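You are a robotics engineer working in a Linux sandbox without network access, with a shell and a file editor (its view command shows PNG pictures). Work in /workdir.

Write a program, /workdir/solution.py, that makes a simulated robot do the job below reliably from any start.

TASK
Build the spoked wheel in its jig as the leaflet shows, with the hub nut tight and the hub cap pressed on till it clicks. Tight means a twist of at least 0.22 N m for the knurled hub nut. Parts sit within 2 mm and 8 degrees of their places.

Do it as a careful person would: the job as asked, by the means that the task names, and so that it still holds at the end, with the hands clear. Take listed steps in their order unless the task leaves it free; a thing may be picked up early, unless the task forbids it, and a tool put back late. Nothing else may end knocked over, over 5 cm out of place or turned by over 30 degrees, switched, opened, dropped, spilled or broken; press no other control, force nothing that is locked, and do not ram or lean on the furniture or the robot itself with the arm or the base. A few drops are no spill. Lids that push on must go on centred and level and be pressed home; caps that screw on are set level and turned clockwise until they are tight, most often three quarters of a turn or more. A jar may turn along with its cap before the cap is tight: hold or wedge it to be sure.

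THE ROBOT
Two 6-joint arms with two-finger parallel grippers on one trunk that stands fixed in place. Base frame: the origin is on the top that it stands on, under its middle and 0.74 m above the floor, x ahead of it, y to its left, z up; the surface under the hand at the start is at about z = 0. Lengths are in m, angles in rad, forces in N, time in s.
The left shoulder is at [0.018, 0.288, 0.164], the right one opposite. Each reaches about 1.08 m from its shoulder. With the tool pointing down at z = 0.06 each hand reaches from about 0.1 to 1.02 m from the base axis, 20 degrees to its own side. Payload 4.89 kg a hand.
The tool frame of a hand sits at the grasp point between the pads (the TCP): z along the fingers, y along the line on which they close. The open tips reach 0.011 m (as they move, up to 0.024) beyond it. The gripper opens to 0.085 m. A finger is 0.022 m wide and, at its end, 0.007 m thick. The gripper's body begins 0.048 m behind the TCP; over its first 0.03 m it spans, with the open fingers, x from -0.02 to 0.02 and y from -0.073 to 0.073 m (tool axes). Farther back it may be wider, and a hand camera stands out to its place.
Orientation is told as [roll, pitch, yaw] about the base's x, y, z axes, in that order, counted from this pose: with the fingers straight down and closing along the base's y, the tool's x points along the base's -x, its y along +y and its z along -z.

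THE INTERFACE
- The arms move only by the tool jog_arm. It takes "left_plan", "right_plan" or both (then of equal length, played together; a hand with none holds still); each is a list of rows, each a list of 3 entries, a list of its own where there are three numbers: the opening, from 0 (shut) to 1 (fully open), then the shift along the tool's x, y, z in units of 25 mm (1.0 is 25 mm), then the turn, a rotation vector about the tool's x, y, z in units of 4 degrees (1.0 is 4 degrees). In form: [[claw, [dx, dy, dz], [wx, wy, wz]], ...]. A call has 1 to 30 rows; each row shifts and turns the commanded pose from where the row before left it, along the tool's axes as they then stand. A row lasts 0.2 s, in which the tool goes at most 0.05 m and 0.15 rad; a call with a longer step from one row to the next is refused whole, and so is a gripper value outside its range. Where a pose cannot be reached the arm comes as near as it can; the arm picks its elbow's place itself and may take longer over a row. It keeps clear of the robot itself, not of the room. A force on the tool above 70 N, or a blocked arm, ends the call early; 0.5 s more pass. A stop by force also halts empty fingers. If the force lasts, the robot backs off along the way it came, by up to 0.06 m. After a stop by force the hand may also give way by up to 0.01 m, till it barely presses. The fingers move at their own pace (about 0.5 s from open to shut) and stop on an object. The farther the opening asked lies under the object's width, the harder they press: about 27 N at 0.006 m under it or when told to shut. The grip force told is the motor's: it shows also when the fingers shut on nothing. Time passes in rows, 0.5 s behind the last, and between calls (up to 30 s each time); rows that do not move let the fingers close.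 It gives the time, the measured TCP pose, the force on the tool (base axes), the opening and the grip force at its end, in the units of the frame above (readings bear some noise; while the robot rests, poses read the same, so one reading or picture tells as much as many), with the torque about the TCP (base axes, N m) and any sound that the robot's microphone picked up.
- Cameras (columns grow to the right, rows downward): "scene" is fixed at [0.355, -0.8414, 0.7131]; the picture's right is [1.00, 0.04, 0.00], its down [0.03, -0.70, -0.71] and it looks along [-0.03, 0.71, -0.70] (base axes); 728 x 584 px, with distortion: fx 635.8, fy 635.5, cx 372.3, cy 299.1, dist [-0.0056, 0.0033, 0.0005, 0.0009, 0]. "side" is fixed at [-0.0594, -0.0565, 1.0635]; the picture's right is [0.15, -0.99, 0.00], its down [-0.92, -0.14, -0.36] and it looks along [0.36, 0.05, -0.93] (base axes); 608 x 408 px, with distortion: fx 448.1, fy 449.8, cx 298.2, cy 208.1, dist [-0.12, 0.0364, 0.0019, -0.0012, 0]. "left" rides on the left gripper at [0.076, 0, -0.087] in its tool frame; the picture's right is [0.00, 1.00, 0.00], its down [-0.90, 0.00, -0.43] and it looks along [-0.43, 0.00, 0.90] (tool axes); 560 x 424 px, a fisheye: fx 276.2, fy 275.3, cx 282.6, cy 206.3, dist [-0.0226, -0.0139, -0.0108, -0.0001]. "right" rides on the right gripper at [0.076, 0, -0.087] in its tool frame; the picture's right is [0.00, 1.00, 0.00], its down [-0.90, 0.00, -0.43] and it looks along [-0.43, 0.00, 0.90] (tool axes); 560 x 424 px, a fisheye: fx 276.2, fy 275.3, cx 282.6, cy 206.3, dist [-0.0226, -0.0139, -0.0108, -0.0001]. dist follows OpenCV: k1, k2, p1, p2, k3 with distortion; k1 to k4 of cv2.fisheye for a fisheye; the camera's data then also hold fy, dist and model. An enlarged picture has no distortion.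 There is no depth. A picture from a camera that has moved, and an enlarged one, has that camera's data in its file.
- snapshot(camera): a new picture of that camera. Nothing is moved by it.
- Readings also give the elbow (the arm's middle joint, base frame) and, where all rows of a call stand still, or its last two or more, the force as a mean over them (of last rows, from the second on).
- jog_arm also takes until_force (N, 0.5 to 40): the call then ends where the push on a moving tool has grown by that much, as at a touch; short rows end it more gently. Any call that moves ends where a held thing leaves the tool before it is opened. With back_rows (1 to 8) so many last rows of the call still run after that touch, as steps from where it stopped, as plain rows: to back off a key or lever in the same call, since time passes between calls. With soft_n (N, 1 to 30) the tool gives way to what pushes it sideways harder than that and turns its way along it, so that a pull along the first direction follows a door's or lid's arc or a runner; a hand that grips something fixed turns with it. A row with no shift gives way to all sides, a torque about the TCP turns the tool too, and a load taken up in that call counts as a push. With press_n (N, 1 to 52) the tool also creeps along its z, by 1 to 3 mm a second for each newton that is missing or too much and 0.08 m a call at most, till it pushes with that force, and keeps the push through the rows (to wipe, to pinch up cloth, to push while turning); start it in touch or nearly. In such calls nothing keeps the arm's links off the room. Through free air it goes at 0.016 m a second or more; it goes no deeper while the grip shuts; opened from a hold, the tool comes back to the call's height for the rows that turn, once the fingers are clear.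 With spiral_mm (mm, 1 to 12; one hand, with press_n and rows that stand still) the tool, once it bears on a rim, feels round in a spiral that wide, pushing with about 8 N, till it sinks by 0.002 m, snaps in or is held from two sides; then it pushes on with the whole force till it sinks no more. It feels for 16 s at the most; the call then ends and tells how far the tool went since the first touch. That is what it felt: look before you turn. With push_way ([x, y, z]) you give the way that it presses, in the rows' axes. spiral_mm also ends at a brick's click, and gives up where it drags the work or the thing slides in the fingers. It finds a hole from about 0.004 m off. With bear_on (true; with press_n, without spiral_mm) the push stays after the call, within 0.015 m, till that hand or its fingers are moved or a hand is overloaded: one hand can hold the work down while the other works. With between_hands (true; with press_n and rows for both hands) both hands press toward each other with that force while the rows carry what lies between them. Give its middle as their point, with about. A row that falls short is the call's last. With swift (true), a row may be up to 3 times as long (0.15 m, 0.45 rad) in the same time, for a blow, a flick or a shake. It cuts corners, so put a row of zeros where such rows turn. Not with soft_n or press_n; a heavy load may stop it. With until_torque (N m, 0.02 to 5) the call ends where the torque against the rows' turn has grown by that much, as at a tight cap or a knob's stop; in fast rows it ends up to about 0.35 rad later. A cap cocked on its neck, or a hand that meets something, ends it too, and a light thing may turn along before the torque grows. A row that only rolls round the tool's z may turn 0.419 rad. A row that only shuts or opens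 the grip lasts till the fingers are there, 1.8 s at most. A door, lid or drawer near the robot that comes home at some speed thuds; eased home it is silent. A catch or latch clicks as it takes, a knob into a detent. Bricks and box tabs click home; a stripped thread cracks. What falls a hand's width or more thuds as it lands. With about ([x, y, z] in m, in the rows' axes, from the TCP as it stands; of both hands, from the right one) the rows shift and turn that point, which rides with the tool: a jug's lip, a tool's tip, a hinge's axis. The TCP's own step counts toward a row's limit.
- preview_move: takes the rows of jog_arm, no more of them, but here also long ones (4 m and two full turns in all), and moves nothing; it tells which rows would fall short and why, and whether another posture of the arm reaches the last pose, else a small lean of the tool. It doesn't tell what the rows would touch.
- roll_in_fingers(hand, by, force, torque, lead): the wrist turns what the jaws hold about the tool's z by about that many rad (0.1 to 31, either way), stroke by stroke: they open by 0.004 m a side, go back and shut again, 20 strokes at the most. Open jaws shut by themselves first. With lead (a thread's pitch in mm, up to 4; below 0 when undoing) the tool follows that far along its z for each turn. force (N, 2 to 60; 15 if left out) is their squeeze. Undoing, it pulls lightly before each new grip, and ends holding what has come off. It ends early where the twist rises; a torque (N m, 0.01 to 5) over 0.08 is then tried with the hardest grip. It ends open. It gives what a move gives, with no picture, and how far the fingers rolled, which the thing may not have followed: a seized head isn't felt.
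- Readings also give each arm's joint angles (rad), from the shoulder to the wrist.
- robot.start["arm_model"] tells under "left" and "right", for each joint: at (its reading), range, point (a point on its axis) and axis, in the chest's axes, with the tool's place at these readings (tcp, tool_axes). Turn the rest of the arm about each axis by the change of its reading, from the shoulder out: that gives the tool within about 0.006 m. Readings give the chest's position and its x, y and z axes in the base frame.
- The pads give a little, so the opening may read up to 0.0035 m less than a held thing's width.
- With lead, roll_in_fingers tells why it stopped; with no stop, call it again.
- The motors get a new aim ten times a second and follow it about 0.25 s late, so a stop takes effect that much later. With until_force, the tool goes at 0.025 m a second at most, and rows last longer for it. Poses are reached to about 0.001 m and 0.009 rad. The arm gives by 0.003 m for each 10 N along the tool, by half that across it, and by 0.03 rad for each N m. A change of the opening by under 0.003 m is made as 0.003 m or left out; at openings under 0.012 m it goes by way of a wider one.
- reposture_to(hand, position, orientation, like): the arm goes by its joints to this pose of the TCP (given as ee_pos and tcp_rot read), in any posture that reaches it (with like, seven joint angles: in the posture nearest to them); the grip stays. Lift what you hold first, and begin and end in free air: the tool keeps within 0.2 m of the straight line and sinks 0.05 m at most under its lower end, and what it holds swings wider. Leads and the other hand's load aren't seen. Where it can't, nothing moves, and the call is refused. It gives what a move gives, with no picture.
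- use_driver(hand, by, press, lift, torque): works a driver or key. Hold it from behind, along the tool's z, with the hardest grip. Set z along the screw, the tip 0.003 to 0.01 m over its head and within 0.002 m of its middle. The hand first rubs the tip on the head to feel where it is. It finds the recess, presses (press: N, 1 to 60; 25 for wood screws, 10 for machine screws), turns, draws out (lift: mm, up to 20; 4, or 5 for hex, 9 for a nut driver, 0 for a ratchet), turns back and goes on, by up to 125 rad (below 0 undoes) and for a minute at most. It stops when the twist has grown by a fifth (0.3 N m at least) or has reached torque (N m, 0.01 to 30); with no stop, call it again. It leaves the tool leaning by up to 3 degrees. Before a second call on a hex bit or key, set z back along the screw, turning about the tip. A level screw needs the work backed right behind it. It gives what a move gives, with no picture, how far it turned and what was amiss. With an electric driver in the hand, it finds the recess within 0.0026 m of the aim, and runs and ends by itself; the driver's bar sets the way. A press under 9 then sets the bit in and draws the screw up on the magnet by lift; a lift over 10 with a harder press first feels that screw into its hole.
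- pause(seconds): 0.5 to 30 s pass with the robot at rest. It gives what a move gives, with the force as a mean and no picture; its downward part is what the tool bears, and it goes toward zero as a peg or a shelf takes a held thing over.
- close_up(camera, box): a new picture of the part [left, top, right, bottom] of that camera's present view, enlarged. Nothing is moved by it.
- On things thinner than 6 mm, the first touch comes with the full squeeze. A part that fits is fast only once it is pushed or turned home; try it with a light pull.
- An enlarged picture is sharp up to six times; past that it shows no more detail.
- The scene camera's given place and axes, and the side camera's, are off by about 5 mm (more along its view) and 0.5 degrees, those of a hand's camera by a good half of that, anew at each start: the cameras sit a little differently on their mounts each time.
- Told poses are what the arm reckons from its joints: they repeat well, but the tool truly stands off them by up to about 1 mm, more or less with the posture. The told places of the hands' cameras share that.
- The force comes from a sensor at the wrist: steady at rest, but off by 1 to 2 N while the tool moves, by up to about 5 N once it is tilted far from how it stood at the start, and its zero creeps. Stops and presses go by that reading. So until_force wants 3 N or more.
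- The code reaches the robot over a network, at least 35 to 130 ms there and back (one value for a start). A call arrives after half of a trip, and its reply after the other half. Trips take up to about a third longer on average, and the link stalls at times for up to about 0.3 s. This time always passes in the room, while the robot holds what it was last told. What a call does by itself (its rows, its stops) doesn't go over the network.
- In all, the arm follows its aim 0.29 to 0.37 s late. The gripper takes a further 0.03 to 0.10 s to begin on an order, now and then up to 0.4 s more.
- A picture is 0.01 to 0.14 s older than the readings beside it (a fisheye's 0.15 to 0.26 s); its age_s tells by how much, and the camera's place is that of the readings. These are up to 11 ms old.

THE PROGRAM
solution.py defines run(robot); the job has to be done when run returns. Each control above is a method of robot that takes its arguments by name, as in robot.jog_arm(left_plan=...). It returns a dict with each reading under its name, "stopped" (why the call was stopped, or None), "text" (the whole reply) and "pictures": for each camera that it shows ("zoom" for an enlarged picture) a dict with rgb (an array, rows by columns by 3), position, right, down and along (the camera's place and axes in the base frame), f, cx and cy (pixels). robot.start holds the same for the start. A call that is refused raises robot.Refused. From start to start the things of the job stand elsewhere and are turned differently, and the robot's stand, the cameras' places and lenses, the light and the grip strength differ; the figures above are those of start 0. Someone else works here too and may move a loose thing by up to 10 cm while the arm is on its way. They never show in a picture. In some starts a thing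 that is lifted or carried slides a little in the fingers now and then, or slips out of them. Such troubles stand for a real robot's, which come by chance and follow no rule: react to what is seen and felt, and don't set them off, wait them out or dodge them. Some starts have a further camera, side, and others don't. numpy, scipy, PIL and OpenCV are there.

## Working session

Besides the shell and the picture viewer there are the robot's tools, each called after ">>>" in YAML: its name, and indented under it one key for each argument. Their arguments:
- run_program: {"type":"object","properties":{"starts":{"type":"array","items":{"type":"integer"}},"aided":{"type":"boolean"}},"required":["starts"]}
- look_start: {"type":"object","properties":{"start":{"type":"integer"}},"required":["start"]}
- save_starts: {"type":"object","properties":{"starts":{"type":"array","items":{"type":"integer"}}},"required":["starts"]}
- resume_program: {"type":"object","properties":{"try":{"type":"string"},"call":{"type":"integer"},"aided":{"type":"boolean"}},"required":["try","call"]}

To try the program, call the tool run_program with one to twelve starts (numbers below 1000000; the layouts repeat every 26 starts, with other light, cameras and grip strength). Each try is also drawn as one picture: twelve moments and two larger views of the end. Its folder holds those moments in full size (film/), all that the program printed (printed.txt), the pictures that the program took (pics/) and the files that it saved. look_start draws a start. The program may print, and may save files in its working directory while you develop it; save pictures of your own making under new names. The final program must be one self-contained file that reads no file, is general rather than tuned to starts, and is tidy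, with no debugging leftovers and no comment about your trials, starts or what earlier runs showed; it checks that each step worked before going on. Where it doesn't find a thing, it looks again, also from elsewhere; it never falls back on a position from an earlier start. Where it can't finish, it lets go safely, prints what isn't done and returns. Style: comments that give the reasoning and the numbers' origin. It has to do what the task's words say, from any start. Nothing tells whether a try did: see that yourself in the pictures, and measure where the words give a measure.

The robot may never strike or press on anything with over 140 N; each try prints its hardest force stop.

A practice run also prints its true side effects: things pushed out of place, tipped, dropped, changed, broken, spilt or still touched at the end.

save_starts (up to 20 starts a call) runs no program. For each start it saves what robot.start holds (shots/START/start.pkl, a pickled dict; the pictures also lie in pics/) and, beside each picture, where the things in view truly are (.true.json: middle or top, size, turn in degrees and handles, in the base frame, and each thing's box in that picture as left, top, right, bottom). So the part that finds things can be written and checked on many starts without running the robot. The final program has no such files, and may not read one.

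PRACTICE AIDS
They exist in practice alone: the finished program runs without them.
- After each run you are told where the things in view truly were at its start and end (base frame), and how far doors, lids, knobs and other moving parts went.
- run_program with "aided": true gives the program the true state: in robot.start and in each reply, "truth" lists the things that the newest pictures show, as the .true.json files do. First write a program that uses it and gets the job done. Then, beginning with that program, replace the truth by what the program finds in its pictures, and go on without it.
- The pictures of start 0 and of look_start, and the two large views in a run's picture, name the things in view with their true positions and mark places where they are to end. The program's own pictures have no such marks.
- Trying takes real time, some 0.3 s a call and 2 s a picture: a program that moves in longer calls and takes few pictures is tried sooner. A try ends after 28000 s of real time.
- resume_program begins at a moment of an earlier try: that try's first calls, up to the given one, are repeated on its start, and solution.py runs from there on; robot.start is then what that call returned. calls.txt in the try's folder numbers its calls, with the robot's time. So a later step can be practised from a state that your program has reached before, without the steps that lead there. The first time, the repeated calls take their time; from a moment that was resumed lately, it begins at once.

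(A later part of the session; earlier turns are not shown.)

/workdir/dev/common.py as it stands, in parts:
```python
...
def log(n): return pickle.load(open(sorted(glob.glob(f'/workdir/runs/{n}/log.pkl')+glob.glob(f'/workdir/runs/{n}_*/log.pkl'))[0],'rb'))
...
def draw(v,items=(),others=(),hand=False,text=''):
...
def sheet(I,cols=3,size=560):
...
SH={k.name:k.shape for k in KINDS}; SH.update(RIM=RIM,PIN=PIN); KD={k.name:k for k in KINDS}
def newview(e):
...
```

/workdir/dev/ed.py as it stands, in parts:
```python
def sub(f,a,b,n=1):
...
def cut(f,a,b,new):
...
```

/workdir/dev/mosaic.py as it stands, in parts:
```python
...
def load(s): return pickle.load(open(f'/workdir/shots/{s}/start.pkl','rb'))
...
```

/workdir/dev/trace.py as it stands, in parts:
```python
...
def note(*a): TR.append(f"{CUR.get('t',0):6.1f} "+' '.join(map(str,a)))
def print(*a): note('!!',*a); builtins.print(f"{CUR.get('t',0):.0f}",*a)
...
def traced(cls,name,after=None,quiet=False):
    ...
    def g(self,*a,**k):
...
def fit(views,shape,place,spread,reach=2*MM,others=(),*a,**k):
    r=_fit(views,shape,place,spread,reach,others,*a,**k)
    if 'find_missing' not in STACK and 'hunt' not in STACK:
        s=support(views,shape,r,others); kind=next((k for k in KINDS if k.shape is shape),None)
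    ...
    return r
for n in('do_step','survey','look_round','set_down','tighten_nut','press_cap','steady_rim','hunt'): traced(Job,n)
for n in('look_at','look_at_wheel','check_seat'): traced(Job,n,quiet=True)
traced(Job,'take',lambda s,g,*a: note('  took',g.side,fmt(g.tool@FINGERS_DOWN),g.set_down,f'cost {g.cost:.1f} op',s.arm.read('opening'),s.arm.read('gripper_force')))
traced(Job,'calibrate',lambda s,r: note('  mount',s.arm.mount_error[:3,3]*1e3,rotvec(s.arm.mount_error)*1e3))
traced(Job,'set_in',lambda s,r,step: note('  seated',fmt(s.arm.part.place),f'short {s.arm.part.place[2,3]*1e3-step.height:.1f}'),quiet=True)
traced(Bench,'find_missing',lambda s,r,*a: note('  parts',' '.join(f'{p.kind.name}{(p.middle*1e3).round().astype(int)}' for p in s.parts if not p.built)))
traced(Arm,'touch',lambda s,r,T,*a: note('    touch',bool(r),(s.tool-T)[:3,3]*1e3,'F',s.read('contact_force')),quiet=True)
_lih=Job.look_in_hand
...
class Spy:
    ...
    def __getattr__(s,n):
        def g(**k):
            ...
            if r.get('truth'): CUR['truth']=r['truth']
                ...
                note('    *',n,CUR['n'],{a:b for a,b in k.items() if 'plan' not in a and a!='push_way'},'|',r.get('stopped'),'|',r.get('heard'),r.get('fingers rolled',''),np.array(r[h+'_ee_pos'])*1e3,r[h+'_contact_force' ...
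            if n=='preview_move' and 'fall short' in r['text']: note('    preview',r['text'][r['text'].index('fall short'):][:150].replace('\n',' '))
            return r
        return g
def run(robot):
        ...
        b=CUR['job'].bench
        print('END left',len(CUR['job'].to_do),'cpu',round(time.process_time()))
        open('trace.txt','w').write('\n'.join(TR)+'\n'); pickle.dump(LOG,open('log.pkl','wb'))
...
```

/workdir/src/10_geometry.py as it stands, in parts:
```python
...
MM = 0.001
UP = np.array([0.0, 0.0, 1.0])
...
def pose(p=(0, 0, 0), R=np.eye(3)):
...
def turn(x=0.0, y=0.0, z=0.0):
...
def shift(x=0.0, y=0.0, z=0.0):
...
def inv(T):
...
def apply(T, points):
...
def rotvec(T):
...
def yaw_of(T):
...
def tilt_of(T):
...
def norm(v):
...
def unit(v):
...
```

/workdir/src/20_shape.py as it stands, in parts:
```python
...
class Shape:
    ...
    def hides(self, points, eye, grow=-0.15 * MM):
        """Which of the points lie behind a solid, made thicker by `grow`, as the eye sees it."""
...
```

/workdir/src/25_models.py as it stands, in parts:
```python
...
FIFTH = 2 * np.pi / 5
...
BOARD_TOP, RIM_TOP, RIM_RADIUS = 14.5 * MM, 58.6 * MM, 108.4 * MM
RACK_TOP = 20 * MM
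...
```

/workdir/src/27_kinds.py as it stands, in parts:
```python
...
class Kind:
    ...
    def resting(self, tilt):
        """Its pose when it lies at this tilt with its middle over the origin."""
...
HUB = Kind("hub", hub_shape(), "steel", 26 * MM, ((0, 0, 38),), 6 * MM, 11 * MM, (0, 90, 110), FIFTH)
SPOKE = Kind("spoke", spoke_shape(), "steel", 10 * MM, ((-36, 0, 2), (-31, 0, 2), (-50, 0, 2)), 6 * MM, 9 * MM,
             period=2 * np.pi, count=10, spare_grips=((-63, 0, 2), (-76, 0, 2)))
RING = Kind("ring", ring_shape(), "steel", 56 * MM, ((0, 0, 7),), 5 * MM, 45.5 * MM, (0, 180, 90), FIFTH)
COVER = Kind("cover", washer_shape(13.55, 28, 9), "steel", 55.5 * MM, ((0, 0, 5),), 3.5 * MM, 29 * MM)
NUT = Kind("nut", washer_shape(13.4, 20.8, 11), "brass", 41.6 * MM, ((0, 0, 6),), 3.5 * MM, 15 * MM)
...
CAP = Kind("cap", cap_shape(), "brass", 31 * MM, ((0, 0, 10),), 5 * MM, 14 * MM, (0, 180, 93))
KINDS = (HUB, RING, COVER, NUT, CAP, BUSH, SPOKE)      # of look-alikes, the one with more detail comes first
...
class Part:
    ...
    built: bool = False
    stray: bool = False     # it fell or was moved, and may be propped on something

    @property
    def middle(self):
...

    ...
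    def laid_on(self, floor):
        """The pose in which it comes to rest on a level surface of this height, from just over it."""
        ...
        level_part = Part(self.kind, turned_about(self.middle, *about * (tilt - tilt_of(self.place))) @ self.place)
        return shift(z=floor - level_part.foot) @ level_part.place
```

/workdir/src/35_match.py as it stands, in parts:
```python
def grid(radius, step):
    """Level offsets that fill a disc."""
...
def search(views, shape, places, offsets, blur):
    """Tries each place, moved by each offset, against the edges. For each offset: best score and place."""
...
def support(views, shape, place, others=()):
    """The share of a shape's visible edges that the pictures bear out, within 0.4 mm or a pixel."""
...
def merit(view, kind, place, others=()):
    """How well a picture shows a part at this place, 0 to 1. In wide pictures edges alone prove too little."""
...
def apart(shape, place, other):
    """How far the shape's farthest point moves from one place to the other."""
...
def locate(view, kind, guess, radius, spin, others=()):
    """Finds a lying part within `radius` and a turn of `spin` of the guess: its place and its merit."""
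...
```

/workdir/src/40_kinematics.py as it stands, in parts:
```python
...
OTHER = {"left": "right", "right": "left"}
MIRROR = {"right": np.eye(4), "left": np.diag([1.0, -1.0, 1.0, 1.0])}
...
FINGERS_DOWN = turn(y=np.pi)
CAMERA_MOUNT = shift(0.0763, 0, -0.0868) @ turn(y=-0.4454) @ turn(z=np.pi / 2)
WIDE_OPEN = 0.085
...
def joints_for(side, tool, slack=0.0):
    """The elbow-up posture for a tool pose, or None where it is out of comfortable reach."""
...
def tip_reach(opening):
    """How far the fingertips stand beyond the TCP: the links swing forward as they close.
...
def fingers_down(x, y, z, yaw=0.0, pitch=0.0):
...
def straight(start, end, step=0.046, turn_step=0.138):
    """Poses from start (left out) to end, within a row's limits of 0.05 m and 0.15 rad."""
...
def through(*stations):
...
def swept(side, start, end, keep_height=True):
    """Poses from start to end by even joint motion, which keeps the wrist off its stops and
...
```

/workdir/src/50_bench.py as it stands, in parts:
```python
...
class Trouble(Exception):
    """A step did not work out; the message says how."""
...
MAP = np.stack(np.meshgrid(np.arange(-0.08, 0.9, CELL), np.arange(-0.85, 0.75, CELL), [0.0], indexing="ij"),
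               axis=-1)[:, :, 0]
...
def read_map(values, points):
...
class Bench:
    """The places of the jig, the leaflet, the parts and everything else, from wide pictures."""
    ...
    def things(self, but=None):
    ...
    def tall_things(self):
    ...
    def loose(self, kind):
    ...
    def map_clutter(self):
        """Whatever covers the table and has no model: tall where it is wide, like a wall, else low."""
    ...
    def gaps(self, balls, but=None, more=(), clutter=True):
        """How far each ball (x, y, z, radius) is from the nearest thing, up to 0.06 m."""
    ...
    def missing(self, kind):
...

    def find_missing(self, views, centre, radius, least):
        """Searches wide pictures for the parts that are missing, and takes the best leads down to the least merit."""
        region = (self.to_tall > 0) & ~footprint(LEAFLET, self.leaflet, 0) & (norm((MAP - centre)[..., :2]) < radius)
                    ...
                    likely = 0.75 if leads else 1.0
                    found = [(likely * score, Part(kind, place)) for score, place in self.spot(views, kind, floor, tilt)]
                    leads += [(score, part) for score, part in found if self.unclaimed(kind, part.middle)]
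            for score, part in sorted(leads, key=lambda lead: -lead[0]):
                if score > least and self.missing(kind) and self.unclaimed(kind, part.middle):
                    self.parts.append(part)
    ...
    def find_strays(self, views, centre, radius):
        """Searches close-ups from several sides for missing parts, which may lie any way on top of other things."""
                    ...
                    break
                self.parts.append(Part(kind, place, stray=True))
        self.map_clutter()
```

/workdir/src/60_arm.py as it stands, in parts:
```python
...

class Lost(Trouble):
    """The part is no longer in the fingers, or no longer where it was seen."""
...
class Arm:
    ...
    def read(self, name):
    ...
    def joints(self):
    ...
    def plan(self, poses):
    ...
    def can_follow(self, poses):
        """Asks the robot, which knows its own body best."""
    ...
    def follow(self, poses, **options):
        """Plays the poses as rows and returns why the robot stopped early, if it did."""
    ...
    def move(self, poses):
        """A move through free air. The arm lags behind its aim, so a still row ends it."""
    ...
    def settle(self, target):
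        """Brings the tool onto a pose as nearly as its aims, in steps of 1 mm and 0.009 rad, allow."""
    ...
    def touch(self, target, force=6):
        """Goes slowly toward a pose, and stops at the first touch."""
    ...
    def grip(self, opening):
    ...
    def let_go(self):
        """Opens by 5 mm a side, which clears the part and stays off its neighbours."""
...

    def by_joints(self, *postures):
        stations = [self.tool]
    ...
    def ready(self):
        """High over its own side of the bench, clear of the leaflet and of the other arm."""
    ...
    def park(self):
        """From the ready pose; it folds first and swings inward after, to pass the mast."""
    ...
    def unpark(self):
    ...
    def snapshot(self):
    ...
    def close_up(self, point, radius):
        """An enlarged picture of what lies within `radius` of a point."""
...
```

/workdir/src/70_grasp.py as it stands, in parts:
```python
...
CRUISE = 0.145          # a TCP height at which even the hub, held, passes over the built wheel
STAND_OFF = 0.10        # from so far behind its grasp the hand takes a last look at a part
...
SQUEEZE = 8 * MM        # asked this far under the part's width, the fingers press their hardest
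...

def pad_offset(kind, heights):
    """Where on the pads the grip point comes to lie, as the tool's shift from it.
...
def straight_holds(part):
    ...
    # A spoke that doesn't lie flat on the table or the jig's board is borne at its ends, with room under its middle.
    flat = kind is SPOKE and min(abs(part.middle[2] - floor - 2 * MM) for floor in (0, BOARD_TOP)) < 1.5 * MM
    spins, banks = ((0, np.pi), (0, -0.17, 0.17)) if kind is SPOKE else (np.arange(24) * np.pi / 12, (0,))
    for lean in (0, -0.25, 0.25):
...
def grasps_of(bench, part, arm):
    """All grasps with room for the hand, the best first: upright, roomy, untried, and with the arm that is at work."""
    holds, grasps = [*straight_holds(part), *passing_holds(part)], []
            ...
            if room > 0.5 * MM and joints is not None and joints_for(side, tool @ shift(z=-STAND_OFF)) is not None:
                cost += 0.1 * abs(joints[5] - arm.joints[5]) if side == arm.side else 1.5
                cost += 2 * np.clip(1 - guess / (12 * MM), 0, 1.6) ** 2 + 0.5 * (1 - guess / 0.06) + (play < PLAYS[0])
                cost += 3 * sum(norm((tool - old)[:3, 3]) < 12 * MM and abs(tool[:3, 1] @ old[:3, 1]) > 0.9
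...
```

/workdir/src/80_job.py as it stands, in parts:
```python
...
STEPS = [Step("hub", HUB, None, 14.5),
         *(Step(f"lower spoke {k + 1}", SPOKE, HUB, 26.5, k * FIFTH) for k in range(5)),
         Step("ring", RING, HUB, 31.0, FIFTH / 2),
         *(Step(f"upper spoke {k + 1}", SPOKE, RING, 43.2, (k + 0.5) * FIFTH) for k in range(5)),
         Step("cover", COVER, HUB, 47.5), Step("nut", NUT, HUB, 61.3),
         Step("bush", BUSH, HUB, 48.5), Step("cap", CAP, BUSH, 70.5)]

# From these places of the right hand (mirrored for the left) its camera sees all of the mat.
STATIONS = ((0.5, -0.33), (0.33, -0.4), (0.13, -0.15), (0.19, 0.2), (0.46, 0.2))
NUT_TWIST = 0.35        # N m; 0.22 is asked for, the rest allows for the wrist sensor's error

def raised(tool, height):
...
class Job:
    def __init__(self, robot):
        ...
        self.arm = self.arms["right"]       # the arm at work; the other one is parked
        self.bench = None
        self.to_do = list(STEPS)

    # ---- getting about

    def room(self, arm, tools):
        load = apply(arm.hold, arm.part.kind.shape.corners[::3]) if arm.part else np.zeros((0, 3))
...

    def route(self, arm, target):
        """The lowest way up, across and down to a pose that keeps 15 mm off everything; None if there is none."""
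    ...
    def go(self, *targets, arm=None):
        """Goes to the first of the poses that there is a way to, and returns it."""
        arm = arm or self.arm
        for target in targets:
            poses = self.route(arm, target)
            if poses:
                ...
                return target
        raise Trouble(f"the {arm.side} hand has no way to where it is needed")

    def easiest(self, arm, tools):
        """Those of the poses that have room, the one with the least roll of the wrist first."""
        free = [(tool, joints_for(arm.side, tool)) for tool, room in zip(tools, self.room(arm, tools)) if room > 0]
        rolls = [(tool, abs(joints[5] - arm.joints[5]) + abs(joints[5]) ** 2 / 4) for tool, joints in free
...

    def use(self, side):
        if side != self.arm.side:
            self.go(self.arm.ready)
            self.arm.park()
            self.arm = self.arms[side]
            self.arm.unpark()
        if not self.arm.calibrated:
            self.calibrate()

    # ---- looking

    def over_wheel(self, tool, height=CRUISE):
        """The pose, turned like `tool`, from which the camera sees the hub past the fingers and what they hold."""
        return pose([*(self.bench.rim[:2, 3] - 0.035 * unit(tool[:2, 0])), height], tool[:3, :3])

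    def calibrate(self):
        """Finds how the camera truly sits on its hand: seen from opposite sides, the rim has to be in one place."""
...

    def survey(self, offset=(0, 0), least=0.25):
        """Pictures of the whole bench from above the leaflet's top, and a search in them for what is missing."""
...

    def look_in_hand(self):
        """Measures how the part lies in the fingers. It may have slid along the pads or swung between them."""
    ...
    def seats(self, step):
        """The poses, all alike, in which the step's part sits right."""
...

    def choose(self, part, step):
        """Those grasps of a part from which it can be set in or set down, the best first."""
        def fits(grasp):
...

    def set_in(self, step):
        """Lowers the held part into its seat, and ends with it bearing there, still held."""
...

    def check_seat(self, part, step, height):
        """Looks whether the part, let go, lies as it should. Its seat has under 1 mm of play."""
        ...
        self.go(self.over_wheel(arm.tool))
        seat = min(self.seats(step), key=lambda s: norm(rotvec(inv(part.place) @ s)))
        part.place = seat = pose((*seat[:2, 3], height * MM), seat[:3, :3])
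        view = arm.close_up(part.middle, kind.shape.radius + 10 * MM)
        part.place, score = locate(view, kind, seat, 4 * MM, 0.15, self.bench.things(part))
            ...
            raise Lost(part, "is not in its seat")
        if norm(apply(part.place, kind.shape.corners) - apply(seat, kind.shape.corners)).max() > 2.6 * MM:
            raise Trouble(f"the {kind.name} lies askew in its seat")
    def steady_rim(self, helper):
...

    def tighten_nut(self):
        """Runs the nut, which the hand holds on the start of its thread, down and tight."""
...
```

```bash
cd /workdir && cat > /tmp/e2.py <<'E'
exec(open('/workdir/dev/ed.py').read())
f='src/27_kinds.py'
sub(f,"    stray: bool = False     # it fell or was moved, and may be propped on something\n","")
sub(f,"        return shift(z=floor - level_part.foot) @ level_part.place\n","""        return shift(z=floor - level_part.foot) @ level_part.place

    def rests_on(self, *floors):
        return any(np.allclose(self.laid_on(floor), self.place, atol=0.1 * MM) for floor in floors)
""")
sub('src/50_bench.py',"Part(kind, place, stray=True)","Part(kind, place)")
sub('src/50_bench.py',"def find_missing(self, views, centre, radius, least):","def find_missing(self, views, centre, radius):")
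sub('src/50_bench.py',"Searches wide pictures for the parts that are missing, and takes the best leads down to the least merit.","Searches wide pictures for missing parts that lie on a level surface. A close look confirms them later.")
sub('src/50_bench.py',"if score > least and","if score > sure - 0.23 and")
f='src/70_grasp.py'
sub(f,"    flat = kind is SPOKE and min(abs(part.middle[2] - floor - 2 * MM) for floor in (0, BOARD_TOP)) < 1.5 * MM\n","    flat = kind is SPOKE and part.rests_on(0, BOARD_TOP)\n")
sub(f,"                cost += 0.1 * abs(joints[5] - arm.joints[5]) if side == arm.side else 1.5\n",
"""                cost += 0.1 * abs(joints[5] - arm.joints[5]) + 0.4 * (not close_by(arm.tool, tool @ shift(z=-STAND_OFF)))
""")
sub(f,"upright, roomy, untried, and with the arm that is at work.","upright, roomy, untried, and near the arm that is at work.")
sub(f,"def pad_offset","""def close_by(tool, other):
    return norm((tool - other)[:3, 3]) < 20 * MM and norm(rotvec(inv(tool) @ other)) < 0.3


def pad_offset""")
f='src/80_job.py'
sub(f,"        self.bench = None\n        self.to_do = list(STEPS)\n","""        self.bench = None
        self.to_do = list(STEPS)
        self.grasp = None                   # the last one made
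        self.last_seen = None               # where a part went missing
        self.offsets = cycle([(0, 0), (0.04, 0.03), (0.05, -0.02)])     # each survey looks from other places
""")
cut(f,"    def route(","    def go(",'''    def route(self, arm, target, then=()):
        """The lowest way up, across and down to a pose that keeps 15 mm off everything, and from whose end
        the arm can go on through the poses `then`. None if there is none."""
        refusals = 0
        for height, detour in product((CRUISE, 0.22, 0.3, 0.38), ((), [(0.3, 0.0)], [arm.ready[:2, 3] * 1.2])):
            stations = [raised(arm.tool, height), *(fingers_down(*p, height) for p in detour), raised(target, height)]
            legs = [swept(arm.side, a, b) for a, b in zip(stations, stations[1:])]
            if None in legs:
                continue
            poses = sum(legs, [])
            poses = straight(arm.tool, stations[0]) * int(arm.tool[2, 3] < height - 2 * MM) + poses
            poses += straight(stations[-1], target) * int(target[2, 3] < height)
            room = self.room(arm, [arm.tool, *poses])
            if room.min() > min(15 * MM, room[0] - 2 * MM, room[-1] - 2 * MM):
                if arm.can_follow([*poses, *then]):
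                    return poses
                refusals += 1
                if refusals == 2:       # two ways can't both be at fault, so the pose itself is
                    break
        return None

''')
sub(f,"""        return pose([*(self.bench.rim[:2, 3] - 0.035 * unit(tool[:2, 0])), height], tool[:3, :3])
""","""        return raised(pose(self.bench.rim[:3, 3] + 0.04 * UP, tool[:3, :3]) @ shift(-0.035, 0, 0.04 - height), height)
""")
sub(f,'''        """Goes to the first of the poses that there is a way to, and returns it."""
        arm = arm or self.arm
''','''        """Goes to the first of the poses that there is a way to, and returns it."""
        arm = arm or self.arm
        arm.unpark()
''')
cut(f,"    def use(","    # ---- looking",'''    def use(self, side):
        other = self.arms[OTHER[side]]
        if not other.parked:
            self.go(other.ready, arm=other)
            other.park()
        self.arm = self.arms[side]
        self.arm.unpark()
        if not self.arm.calibrated:
            self.calibrate()

''')
cut(f,"    def survey(","    def look_in_hand",'''    def survey(self):
        """Pictures of the whole bench from above the leaflet's top, and a search in them for the jig and the parts."""
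        arm, views, offset = self.arm, [], next(self.offsets)
        if self.bench:
            self.go(arm.ready)
        for station in STATIONS:
            arm.by_joints(joints_for(arm.side, fingers_down(*np.add(station, offset), 0.35), slack=0.02))
            views.append(arm.snapshot())
        self.bench = Bench(views)
        self.calibrate()
        for view in views:
            view.camera = view.told @ arm.mount_error
        self.bench.find_missing(views, self.bench.rim[:3, 3], 0.65)

    def look_round(self, point):
        """Searches the surroundings of a point from three directions, some 0.4 rad apart and as steep as may be."""
        arm, bench, point = self.arm, self.bench, np.r_[point[:2], 0.02]
        arm.claw, wide, close = WIDE_OPEN, [], []
        tools = [shift(*point) @ turn(*lean) @ fingers_down(0, 0, 0, k * np.pi / 2) @ shift(-0.04, 0, -0.25)
                 for lean in grid(0.7, 0.2) for k in range(4)]
        tools = self.easiest(arm, tools, 15 * MM)

        def worth(tool):
            eye = (tool @ CAMERA_MOUNT)[:3, 3]
            hidden = np.any([shape.hides(apply(inv(place), point + grid(0.1, 0.05)), apply(inv(place), eye))
                             for shape, place in bench.tall_things()], axis=0).mean()
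            spread = min([0.4, *(norm(unit(eye - point) - unit(view.camera[:3, 3] - point)) for view in wide)])
            roll = abs(joints_for(arm.side, tool)[5] - arm.joints[5])
            return spread - 0.4 * norm(unit(eye - point)[:2]) - 0.5 * hidden - 0.03 * roll

        for _ in range(3):
            self.go(*sorted(tools, key=worth, reverse=True)[:12])
            wide.append(arm.snapshot())
            close.append(arm.close_up(point, 0.16))
        bench.find_strays(close, point, 0.14)
        bench.find_missing(wide, point, 0.35)

    def take_stock(self):
        """Looks for whatever is missing: first where it was last seen, then all over the bench, the nearest first."""
        if not self.arms["right"].calibrated:
            self.survey()
        bench = self.bench
        start = bench.rim[:3, 3] if self.last_seen is None else self.last_seen
        points = bench.rim[:3, 3] + grid(0.61, 0.2)
        points = points[(read_map(bench.to_tall, points) > 0) & (points[:, 0] > 0)]
        for point in [start, *sorted(points, key=lambda p: norm(p - start))]:
            if any(bench.missing(kind) for kind in KINDS):
                with suppress(NoWay):
                    self.look_round(point)

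    def look_at(self, part):
        """Measures a loose part from close by, and makes sure that it is what it seemed from afar."""
        bench, kind = self.bench, part.kind
        view, others = self.arm.close_up(part.middle, kind.shape.radius + 20 * MM), bench.things(part)
        place, best = locate(view, kind, part.place, 15 * MM, 0.25 if kind is SPOKE else FIFTH / 2, others)
        seen = Part(kind, place)
        if not part.rests_on(0, BOARD_TOP, RACK_TOP):
            seen.place = fit([view], kind.shape, place, np.array([2, 2, 1.5, 60, 60, 60]) * MM, 2 * MM, others)
            best = support([view], kind.shape, seen.place, others)
        elif best < 0.72:       # it may lie another way up, or be a look-alike
            scores = {seen: best + 0.08}
            for other in (kind, *{HUB: [RING], RING: [COVER]}.get(kind, [])):
                for tilt in np.radians(other.tilts if other is kind else [0]):
                    guess = shift(*part.middle[:2], part.foot) @ other.resting(tilt)
                    place, score = locate(view, other, guess, 18 * MM, np.pi, others)
                    scores[Part(other, place)] = score
            seen, best = max(scores.items(), key=lambda item: item[1])
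        if seen.kind is not kind and best > 0.5:
            bench.parts = [other for other in bench.parts if other.kind is not seen.kind] + [seen]
        if seen.kind is not kind or best <= 0.5:
            bench.ruled_out.append((kind, part.middle))
            raise Lost(part, "is not where it was seen")
        part.place = seen.place

''')
sub(f,'''    def easiest(self, arm, tools):
        """Those of the poses that have room, the one with the least roll of the wrist first."""
        free = [(tool, joints_for(arm.side, tool)) for tool, room in zip(tools, self.room(arm, tools)) if room > 0]''',
'''    def easiest(self, arm, tools, margin=0.0):
        """Those of the poses that have room, the one with the least roll of the wrist first."""
        free = [(tool, joints_for(arm.side, tool)) for tool, room in zip(tools, self.room(arm, tools)) if room > margin]''')
sub(f,'raise Trouble(f"the {arm.side} hand has no way','raise NoWay(f"the {arm.side} hand has no way')
sub('src/60_arm.py','class Lost(Trouble):','class NoWay(Trouble):\n    """The hand can\'t get to a pose without meeting something."""\n\n\nclass Lost(Trouble):')
sub(f,"# From these places of the right hand (mirrored for the left) its camera","# From these places of the right hand its camera")
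cut(f,"    def choose(","    def set_in(",'''    def fits(self, grasp, part, step):
        """Whether the hand, holding the part so, has reach and room at one of its seats."""
        tools = [shift(z=10 * MM) @ seat @ inv(part.place) @ grasp.tool for seat in self.seats(step)]
        pairs = ([tool, self.over_wheel(tool)] for tool in tools)
        return any(all(joints_for(grasp.side, tool, -0.03) is not None for tool in pair)
                   and self.bench.room(grasp.side, pair, grasp.opening, part, clutter=False).min() > 3 * MM for pair in pairs)

    def choose(self, part, step):
        """Yields (cost, grasp) for the grasps from which a part can be set in or set down, the best first."""
        grasps = grasps_of(self.bench, part, self.arm)[:150]
        while grasps:
            costs = [grasp.cost + 1.2 * (grasp.side != self.arm.side) for grasp in grasps]      # changing arms is slow
            grasp = grasps.pop(np.argmin(costs))
            if grasp.set_down is not None or self.fits(grasp, part, step):
                yield min(costs), grasp

    def approach(self, part, step):
        """Picks a grasp, puts its arm to work, and returns the grasp and the way to stand off from it."""
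        for _, grasp in self.choose(part, step):
            self.use(grasp.side)
            arm, behind = self.arm, grasp.tool @ shift(z=-STAND_OFF)
            arm.claw, descent = grasp.opening, straight(behind, grasp.tool)
            if close_by(arm.tool, behind):
                if arm.can_follow([behind, *descent]):
                    return grasp, straight(arm.tool, behind)
            elif poses := self.route(arm, behind, descent):
                return grasp, poses
        self.bench.ruled_out.append((part.kind, part.middle))
        raise Lost(part, "seems to lie where no hand can get at it")

    def take(self, part, step):
        """Looks at a part from the posture in which it will be taken, so that the arm's errors cancel, and lifts it."""
        for look in range(3):
            grasp, poses = self.approach(part, step)
            if look and close_by(self.arm.tool, poses[-1]):
                break
            self.arm.move([*poses, poses[-1]])
            before = part.middle
            self.look_at(part)
            grasp.tool = shift(*part.middle - before) @ grasp.tool
        arm, kind, self.grasp = self.arm, part.kind, grasp
        proud = apply(inv(grasp.tool) @ part.place, kind.shape.corners)[:, 2].min()
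        arm.settle(grasp.tool @ shift(z=max(proud - tip_reach(kind.width) - 6 * MM, -STAND_OFF)))
        fault = self.close_on(part, grasp)
        if fault:
            self.bench.tried.append(grasp.tool)
            arm.part = None
            arm.grip(grasp.opening)
            arm.move(straight(arm.tool, poses[-1]))
            raise Lost(part, fault)
        lifted = shift(z=0.04) @ arm.tool
        arm.move(through(arm.tool, lifted, lifted @ shift(z=-0.06)))

    def close_on(self, part, grasp):
        """Feels its way down round the part and grips it. Returns what went wrong, if anything did."""
        arm, kind = self.arm, part.kind
        if arm.touch(grasp.tool) and norm((arm.tool - grasp.tool)[:3, 3]) > 2.5 * MM:
            return "could not be reached, as the fingers met something"
        arm.grip(kind.width - SQUEEZE)
        if abs(arm.read("opening") - kind.width) > 2.5 * MM:
            return "was not between the fingers as they closed"
        x, _, z = (inv(arm.tool) @ grasp.tool)[:3, 3]     # the pads centre the part; the hand's other errors stay
        arm.part, arm.hold = part, shift(x, 0, z) @ inv(grasp.tool) @ part.place
        # What lies in the wheel may be caught in it, and must not take the wheel along. No part weighs over 4 N.
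        if norm((part.middle - self.bench.rim[:3, 3])[:2]) < RIM_RADIUS and arm.touch(shift(z=0.02) @ arm.tool, force=14):
            return "is caught in the wheel"
        return None

    def set_down(self):
        """Sets the held part on the nearest free patch of the mat where the hand can take it from above."""
        arm, bench, part, lean = self.arm, self.bench, self.arm.part, self.grasp.set_down
        turned = [turn(z=k * np.pi / 6) @ (inv(arm.hold) if lean is None else fingers_down(0, 0, 0, 0, lean))
                  for k in range(12)]
        held = [Part(part.kind, tool @ arm.hold) for tool in turned]
        turned = [shift(*-it.middle[:2], 15 * MM - it.foot) @ tool for it, tool in zip(held, turned)]
        spots = MAP[::5, ::5][(bench.bare & (MAP[..., 0] > 0.1) & (np.abs(MAP[..., 1]) < 0.46))[::5, ::5]]
        spots = spots[[joints_for(arm.side, fingers_down(x, y, 0.03), -0.04) is not None for x, y, _ in spots]]
        cramped = 0.06 - bench.gaps(np.c_[spots, np.full(len(spots), part.kind.shape.radius)], part)
        for spot in spots[np.argsort(norm(spots - part.middle) + norm(spots - bench.rim[:3, 3]) + 25 * cramped)][:150]:
            for tool in self.easiest(arm, [shift(*spot) @ tool for tool in turned], 12 * MM)[:3]:
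                down = shift(z=-15 * MM) @ tool
                if self.room(arm, [down @ shift(z=-STAND_OFF)])[0] > 12 * MM and (poses := self.route(arm, tool, [down])):
                    arm.move(poses)
                    arm.touch(shift(z=-15 * MM) @ down, force=4)
                    arm.let_go()
                    part.place = part.laid_on(0)
                    arm.move(straight(arm.tool, arm.tool @ shift(z=-STAND_OFF)))
                    return
        raise Trouble(f"there is no free place for the {part.kind.name}")

    def fetch(self, step):
        """Ends with a part for the step held so that it can go straight to its seat."""
        parts = self.bench.loose(step.kind)
        if not parts:
            raise Trouble(f"no {step.kind.name} is to be seen")
        # A spoke that has strayed from its rack is in the way of others, so it goes first, from the top down.
        if strays := [part for part in parts if not part.rests_on(RACK_TOP)]:
            part = max(strays, key=lambda p: p.middle[2])
        else:
            part = min(parts, key=lambda p: next(self.choose(p, step), [99])[0])
        for _ in range(4):
            self.take(part, step)
            if self.grasp.set_down is None:
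                return part
            self.set_down()
        raise Trouble(f"the {part.kind.name} can't be brought upright")

''')
sub(f,"    def check_seat(self, part, step, height):","    def check_seat(self, part, step):")
sub(f,"""        seat = min(self.seats(step), key=lambda s: norm(rotvec(inv(part.place) @ s)))
        part.place = seat = pose((*seat[:2, 3], height * MM), seat[:3, :3])
""","""        part.place = seat = min(self.seats(step), key=lambda s: norm(rotvec(inv(part.place) @ s)))
""")
sub(f,"        if norm(apply(part.place, kind.shape.corners) - apply(seat, kind.shape.corners)).max() > 2.6 * MM:","        if apart(kind.shape, part.place, seat) > 2.6 * MM:")
cut(f,"    def tighten_nut(",None,'''    def run_nut_down(self, nut):
        """Turns the nut till it is tight, and feels whether it has come down on the cover."""
        arm, rolled = self.arm, 0.0
        arm.claw = NUT.width + 12 * MM
        tools = [fingers_down(*nut.middle[:2], CRUISE, np.pi / 2 * MIRROR[arm.side][1, 1] + a) for a in (0, 0.4, -0.4)]
        target = pose(apply(nut.place, np.array(NUT.grips[0]) * MM), self.go(*tools)[:3, :3]) @ pad_offset(NUT, [(0, 1)])
        arm.settle(shift(z=15 * MM) @ target)
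        arm.touch(target)
        while "torque" not in str(arm.readings["stopped"]):
            if rolled > 30:     # the thread has 5 mm to go at a pitch of 1.5 mm, which is 20 rad
                raise Trouble("the nut doesn't get tight")
            rolled += max(arm.roll(by=12, lead=1.5, torque=NUT_TWIST), 3)
        arm.claw = NUT.width + 12 * MM
        arm.settle(shift(z=12 * MM) @ target)
        arm.grip(29 * MM)       # just clear of the hub's shaft, over the nut's top
        arm.touch(target, force=4)
        if arm.tool[2, 3] - tip_reach(29 * MM) > NUT_TOP + 2.2 * MM:
            arm.grip(NUT.width + 12 * MM)
            arm.touch(target)
            arm.roll(by=-25, lead=-1.5)
            arm.let_go()
            raise Trouble("the nut jammed before it was down, and was undone again")
        nut.place = shift(z=NUT_TOP - 11 * MM - nut.foot) @ nut.place

    def tighten_nut(self, nut):
        """One hand holds the rim down, lest the wheel turn along, while the other turns the nut."""
        arm, helper = self.arm, self.arms[OTHER[self.arm.side]]
        self.use(helper.side)
        above = self.steady_rim(helper)
        self.arm = arm
        try:
            self.run_nut_down(nut)
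        finally:
            arm.move(straight(arm.tool, raised(arm.tool, CRUISE)))
            helper.move(straight(helper.tool, shift(z=0.02) @ above))
            self.go(arm.ready)
            self.use(arm.side)

    def press_cap(self, cap):
        """Presses on the cap's crown with the shut fingertips till it clicks."""
        arm = self.arm
        crown = apply(cap.place, (0, 0, 22.5 * MM))
        on_crown = fingers_down(*crown, yaw_of(arm.tool @ FINGERS_DOWN)) @ shift(z=-tip_reach(0))
        arm.grip(0)
        arm.move(straight(arm.tool, raised(on_crown, CRUISE)))
        arm.settle(shift(z=10 * MM) @ on_crown)
        arm.touch(shift(z=-4 * MM) @ on_crown, force=4)
        if abs(arm.tool[2, 3] - on_crown[2, 3]) < 2.5 * MM:     # otherwise it is cocked or gone, and is not to be forced
            for force in (20, 35, 52):      # push fits take 5 to 45 N
                if not arm.clicked:
                    arm.follow([arm.tool] * 8, press_n=force)
        arm.settle(raised(arm.tool, CRUISE + 0.01))
        if not arm.clicked:
            raise Trouble("the cap did not click")

    def do_step(self, step):
        part = self.fetch(step)
        self.arm.clicked = False
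        self.set_in(step)
        self.arm.let_go()
        self.check_seat(part, step)
        if step.kind is NUT:
            self.tighten_nut(part)
        if step.kind is CAP:
            self.press_cap(part)
        part.built = True

    def do(self):
        for arm in self.arms.values():
            arm.move(through(arm.tool, raised(arm.tool, arm.ready[2, 3]), arm.ready))
            if arm is not self.arm:
                arm.park()
        setbacks = 0
        while self.to_do and setbacks < 6:
            try:
                if self.arm.part:
                    self.set_down()
                if setbacks or not self.bench:
                    self.take_stock()
                self.do_step(self.to_do[0])
            except (Trouble, self.robot.Refused) as trouble:
                print(f"{self.to_do[0].name}: {trouble}")
                setbacks += 1
                if isinstance(trouble, Lost):
                    self.bench.parts.remove(trouble.part)
                    self.last_seen = trouble.part.middle
            else:
                del self.to_do[0]
                self.bench.tried, setbacks = [], 0

    def withdraw(self):
        """Sets down what is still held, and takes the hand up and away from the work."""
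        with suppress(Trouble, self.robot.Refused):
            if self.arm.part:
                self.set_down()
        with suppress(Trouble, self.robot.Refused):
            if self.bench:
                self.go(self.arm.ready, raised(self.arm.tool, 0.25))


def run(robot):
    job = Job(robot)
    try:
        job.do()
    except (Trouble, robot.Refused) as trouble:
        print(trouble)
    job.withdraw()
    if job.to_do:
        print("Not done:", ", ".join(step.name for step in job.to_do))
    else:
        print("The wheel is built, the nut is tight and the cap has clicked.")
''')
sub(f,"NUT_TWIST = ","NUT_TOP = 67.5 * MM      # when it is down on the cover\nNUT_TWIST = ")
sub(f,"NUT_TOP = 67.5 * MM      #","NUT_TOP = 67.5 * MM     #")
sub('src/60_arm.py',"    def by_joints(",'''    def roll(self, **options):
        """Turns what lies between the fingers, stroke by stroke, and returns how far they rolled."""
        self.readings.update(self.robot.roll_in_fingers(hand=self.side, **options))
        self.claw = min(self.read("opening"), WIDE_OPEN)
        return abs(self.readings["fingers rolled"])

    def by_joints(''')
f='dev/trace.py'
sub(f,"'hunt' not in STACK","'find_strays' not in STACK")
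sub(f,"'steady_rim','hunt')","'steady_rim')")
sub(f,"lambda s,g,*a: note('  took',g.side,","lambda s,r,*a: note('  took',(g:=s.grasp).side,")
sub(f,"traced(Arm,'touch'","""_fs=Bench.find_strays; _sl=Bench.settle_lead
def fs(self,views,centre,radius):
    views[0].entry['hunt']=dict(centre=centre,rim=self.rim,board=self.board,leaflet=self.leaflet); old=list(self.parts); t=time.process_time(); STACK.append('find_strays'); CUR['sl']=[]
    try: _fs(self,views,centre,radius)
    finally: STACK.pop()
    views[0].entry['found']=[(p.kind.name,p.place) for p in self.parts if p not in old]
    note(f'  strays #{views[0].idx}',centre*1e3,'gone',[p.kind.name for p in old if p not in self.parts],'new',[f'{p.kind.name} {p.middle*1e3} yaw {np.degrees(yaw_of(p.place)):.0f} tilt {np.degrees(tilt_of(p.place)):.0f}' for p in self.parts if p not in old],np.round(sorted(CUR['sl'])[::-1][:4],2).tolist(),f'{time.process_time()-t:.0f}s')
def sl(self,*a):
    r=_sl(self,*a); CUR['sl'].append(r[0]); return r
Bench.find_strays=fs; Bench.settle_lead=sl
traced(Arm,'touch'""")
sub(f,"traced(Bench,'find_missing',lambda s,r,*a: note('  parts',' '.join(f'{p.kind.name}{(p.middle*1e3).round().astype(int)}' for p in s.parts if not p.built)))",
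"""_fm=Bench.find_missing
def fm(self,*a):
    old=list(self.parts); STACK.append('find_missing')
    try: _fm(self,*a)
    finally: STACK.pop()
    if len(old)<16: note('  parts',len(self.parts),' '.join(f'{p.kind.name}{(p.middle*1e3).round().astype(int)}' for p in self.parts if p not in old))
Bench.find_missing=fm""")
sub(f,"note('    preview',r['text'][r['text'].index('fall short'):][:150].replace('\\n',' '))","CUR['short']=CUR.get('short',0)+1")
sub(f,"'cpu',round(time.process_time()))","'cpu',round(time.process_time()),'refusals',CUR.get('short',0))")
E
python3 /tmp/e2.py
cat > dev/drops.py <<'E'


# ---- DEV ONLY: opens the fingers on the way to the wheel, to practise picking things up again
RNG=None; CHANCE=dict(hub=.5,spoke=.35,ring=.8,cover=.9,nut=.9,bush=.9,cap=.9); DONE=set()
_go=Job.go
def go(self,*targets,arm=None):
    global RNG
    a=self.arm; step=self.to_do[0] if self.to_do else None
    if RNG is None: RNG=np.random.default_rng(int(self.robot.start['pictures']['left']['rgb'].sum())%2**31)
    if a.part and STACK and STACK[-1]=='set_in' and step.name not in DONE:
        DONE.add(step.name)
        if RNG.random()<CHANCE[step.kind.name] and (P:=next(filter(None,(self.route(a,t) for t in targets)),None)):
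            k=min(int(RNG.random()*1.3*len(P)),len(P)); P=(P+[P[-1]]*3)[:k+3]; plan=a.plan(P)
            for row in plan[a.side+'_plan'][k:]: row[0]=float((a.part.kind.width+.014)/WIDE_OPEN)
            a.readings.update(self.robot.jog_arm(**plan)); part,a.part=a.part,None; part.place=a.tool@a.hold; a.claw=part.kind.width+.014
            raise Lost(part,f'DROPPED at {(part.middle*1e3).round()}')
    return _go(self,*targets,arm=arm)
Job.go=go
E
./build.sh trace drops
cat > dev/t9.py <<'E'
exec(open('dev/common.py').read())
# offline check of grasp planning on logged benches
for r in sys.argv[1:]:
    L=log(r); m=next(e['mount'] for e in L if e['hand']=='right' and e['tag'] not in('survey','calibrate')); V=[newview({**e,'mount':m}) for e in L[:5]]
    B=Bench(V); e=next(e for e in L if e['parts']); B.parts=[Part(KD[n],p) for n,p,b in e['parts']]; B.map_clutter()
    B.rim=B.pin=pickle.load(open(f'runs/{r}/bench.pkl','rb'))['rim']
    J=Job.__new__(Job); J.bench=B
    class A: side='right'; tool=fingers_down(.3,0,.145); joints=joints_for('right',tool)
    J.arm=A
    for p in B.parts:
        t=time.time(); G=grasps_of(B,p,A); g=min(G,key=lambda g:g.cost+1.2*(g.side!='right'))
        print(r[4:],p.kind.name,(p.middle*1e3).round(),len(G),g.side,f'{g.cost:.1f} {g.set_down} lean {tilt_of(g.tool@FINGERS_DOWN):.2f} play {g.opening-p.kind.width:.3f} {time.time()-t:.1f}s',p.rests_on(0,RACK_TOP))
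E
python3 dev/t9.py 021_start14
```

```text
1924 solution.py
start14 hub [300. 235.  31.] 764 right 0.5 None lean 0.00 play 0.016 1.2s True
start14 ring [368. 118.   8.] 798 right 0.6 None lean 0.00 play 0.016 1.2s True
start14 cover [ -12. -205.    4.] 358 right 1.8 None lean 0.25 play 0.016 0.7s True
start14 nut [ 212. -488.    5.] 177 left 2.0 None lean 0.25 play 0.016 0.3s True
start14 cap [ 342. -283.   10.] 680 right 0.7 None lean 0.00 play 0.016 1.1s True
start14 bush [ 403. -368.   18.] 686 right 0.5 None lean 0.00 play 0.016 1.1s True
start14 spoke [ 212. -337.   22.] 146 left 0.9 None lean 0.00 play 0.016 0.2s True
start14 spoke [ 215. -259.   22.] 238 right 1.9 None lean 0.25 play 0.016 0.3s True
start14 spoke [ 214. -298.   22.] 194 left 0.9 None lean 0.00 play 0.016 0.2s True
start14 spoke [ 211. -376.   22.] 90 left 1.2 None lean 0.00 play 0.016 0.1s True
start14 spoke [135. 135.  22.] 152 right 0.9 None lean 0.00 play 0.016 0.2s True
start14 spoke [132.  96.  22.] 156 right 0.9 None lean 0.00 play 0.016 0.3s True
start14 spoke [ 209. -415.   22.] 50 left 2.2 None lean 0.25 play 0.016 0.1s True
start14 spoke [137. 174.  22.] 168 right 0.9 None lean 0.00 play 0.016 0.2s True
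start14 spoke [139. 213.  22.] 202 right 1.0 None lean 0.00 play 0.016 0.2s True
start14 spoke [141. 252.  22.] 196 right 1.0 None lean 0.00 play 0.016 0.2s True
```

```bash
cd /workdir && cat > dev/t10.py <<'E'
import re,glob,sys,numpy as np
np.set_printoptions(precision=1,suppress=True,linewidth=200)
V=lambda s: np.array(s.split(),float)
rows=[]
for f in sorted(glob.glob(f'runs/{sys.argv[1]}_start*/trace.txt')):
    for blk in open(f).read().split('do_step')[1:]:
        if 'spoke' not in blk[:15] or 'seated' not in blk: continue
        b=blk[blk.rindex('took'):]; side=b.split()[1]
        ih=re.search(r'inhand \[(.*?)\] \[(.*?)\]',b); t=re.search(r'touch \w+ \[(.*?)\]',b); sups=re.findall(r'in_hand.*sup (\S+)',b)
        n=b.count('spiral_mm'); c=re.search(r'check_seat spoke \[(.*?)\] yaw (\S+)',b); rim=re.search(r'RIM \[(.*?)\] yaw (\S+)',b); s=re.search(r'seated \[(.*?)\] yaw (\S+)',b)
        if not c: continue
        a=np.radians(round((float(c[2])-float(rim[2]))/36)*36+float(rim[2])); R=np.array([[np.cos(a),np.sin(a)],[-np.sin(a),np.cos(a)]]); pin=V(rim[1])[:2]+96.15*R[0]
        rows.append((f.split('start')[1][:-10],side,n,V(t[1])[2]-3,R@(V(c[1])[:2]-pin),R@(V(s[1])[:2]-pin),V(ih[1]),V(ih[2]),sups,round(np.degrees(a)),blk[1],R@V(t[1])[:2]))
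for r in rows:
    if r[2]: print(r[0],r[1][0],r[10],r[9],f'short {r[3]:.1f} aim',r[11],'rest',r[4],'seated',r[5],'inhand',r[6],r[7],*r[8][:2])
for s in('left','right'):
    R=[r for r in rows if r[1]==s]; ok=[r for r in R if not r[2]]
    if ok: print(s,len(R),len(R)-len(ok),'rest',np.mean([r[4] for r in ok],0),np.std([r[4] for r in ok],0),'inhand',np.median([r[6] for r in ok],0),np.std([r[6] for r in ok],0),np.std([r[7] for r in ok],0))
E
python3 dev/t10.py 021
```

```text
0 r u -36 short 12.7 aim [0.3 0.6] rest [3.5 1.5] seated [6.4 1. ] inhand [-7.9  0.5  7.1] [0.  0.2 0.1] 0.72 0.82
1 l u 108 short 3.2 aim [-1.5  0.3] rest [-0.1  0.9] seated [-0.8  1.1] inhand [ 0.  -0.   2.8] [ 0.  -0.5 -0.1] 0.72 0.89
10 l u 108 short 7.2 aim [ 0.4 -0.1] rest [ 0.3 -0.1] seated [ 0.1 -0.2] inhand [ 0.1 -0.3  0. ] [-0.  -0.   0.4] 0.88 0.79
11 r l 144 short 2.0 aim [-0.3  0.4] rest [1.1 2.2] seated [-2.  2.] inhand [1.6 0.1 0. ] [0.  0.  0.2] 0.81 0.71
11 l l -72 short 2.7 aim [ 0.1 -0.1] rest [0.3 1.6] seated [0.7 1.1] inhand [0.2 0.2 0.1] [0.  0.  0.1] 0.84 0.78
14 r l 0 short 9.8 aim [-0.1 -0.1] rest [0.6 0.1] seated [-0.6  0.7] inhand [-1.2  0.4 -0. ] [0.  0.  0.5] 0.88 0.89
17 r l 0 short 3.8 aim [0.9 0.3] rest [-0.  -0.3] seated [-0.6 -0.3] inhand [-0.9  0.1 -0. ] [0.  0.  0.6] 0.93 0.90
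23 l u 180 short 7.5 aim [-0.7  0.4] rest [1.2 0.4] seated [ 1.  -0.7] inhand [ 1.   0.3 -2. ] [ 0.   0.2 -0. ] 0.61 0.69
23 l u -108 short 2.3 aim [ 0.2 -0.2] rest [-1.   1.1] seated [-1.5  0.3] inhand [ 0.1  0.3 -0.9] [ 0.  -0.2 -0.1] 0.67 0.78
24 l u 180 short 7.4 aim [-0.2  0.6] rest [2.2 0.3] seated [2.9 0.3] inhand [-1.   0.3  0.1] [ 0.  0. -0.] 0.77 0.83
24 l u -108 short 7.2 aim [0.5 0.4] rest [0.7 0.3] seated [0.3 0.1] inhand [-0.3  0.2  0. ] [ 0.  -0.  -0.2] 0.93 0.93
4 r l -144 short 1.8 aim [-0.2  0. ] rest [ 0.3 -1.1] seated [ 0.1 -0.5] inhand [ 0.1 -0.   1. ] [-0.   0.2  0.4] 0.83 0.92
4 l u -180 short 2.1 aim [0.2 0.3] rest [2.3 2. ] seated [1.8 1.7] inhand [0.2 0.2 0.2] [0. 3. 0.] 0.72 0.94
4 l u 180 short 3.6 aim [-0.6  0.3] rest [1.  0.5] seated [1.7 0.2] inhand [-1.1  0.1  0.1] [0.  0.  0.1] 0.83 0.87
left 46 9 rest [0.3 0.1] [0.4 0.3] inhand [-0.1  0.2  0. ] [0.5 0.2 0.6] [0.  0.5 0.2]
right 63 5 rest [0.5 0.2] [0.7 0.5] inhand [-0.2  0.2  0. ] [0.5 0.1 0.2] [0.  1.3 0.2]
```

```bash
cd /workdir && cat > dev/t11.py <<'E'
exec(open('dev/common.py').read())
E=[]
for f in sorted(glob.glob('runs/021_*/log.pkl')):
    for i,e in enumerate(pickle.load(open(f,'rb'))):
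        if e['tag']=='in_hand': e['id']=f.split('start')[1][:-8]+f'#{i}'; e['kind']=e['fits'][0][0]; E.append(e)
pickle.dump(E,open('dev/inhand.pkl','wb'))
I=[]
for e in E:
    if e['kind']!='spoke': continue
    v=newview(e); held=v.tool@e['hold']; a,b=e['fits'][:2]; P=b[1] if b[2]>a[2]+.08 else a[1]
    d=apply(inv(v.tool)@P,SH['spoke'].middle)-apply(e['hold'],SH['spoke'].middle)
    if norm(d)>.00098 and len(I)<6 and e['id'].split('#')[0] in('0','11','24','23','1'): I.append(draw(v,[(SH['spoke'],held,(0,255,0)),(SH['spoke'],P)],text=e['id']+f' {(d*1e3).round(1)}')[:,:440])
sheet(I,3,520)
E
python3 dev/t11.py
```

```text
(no output)
```

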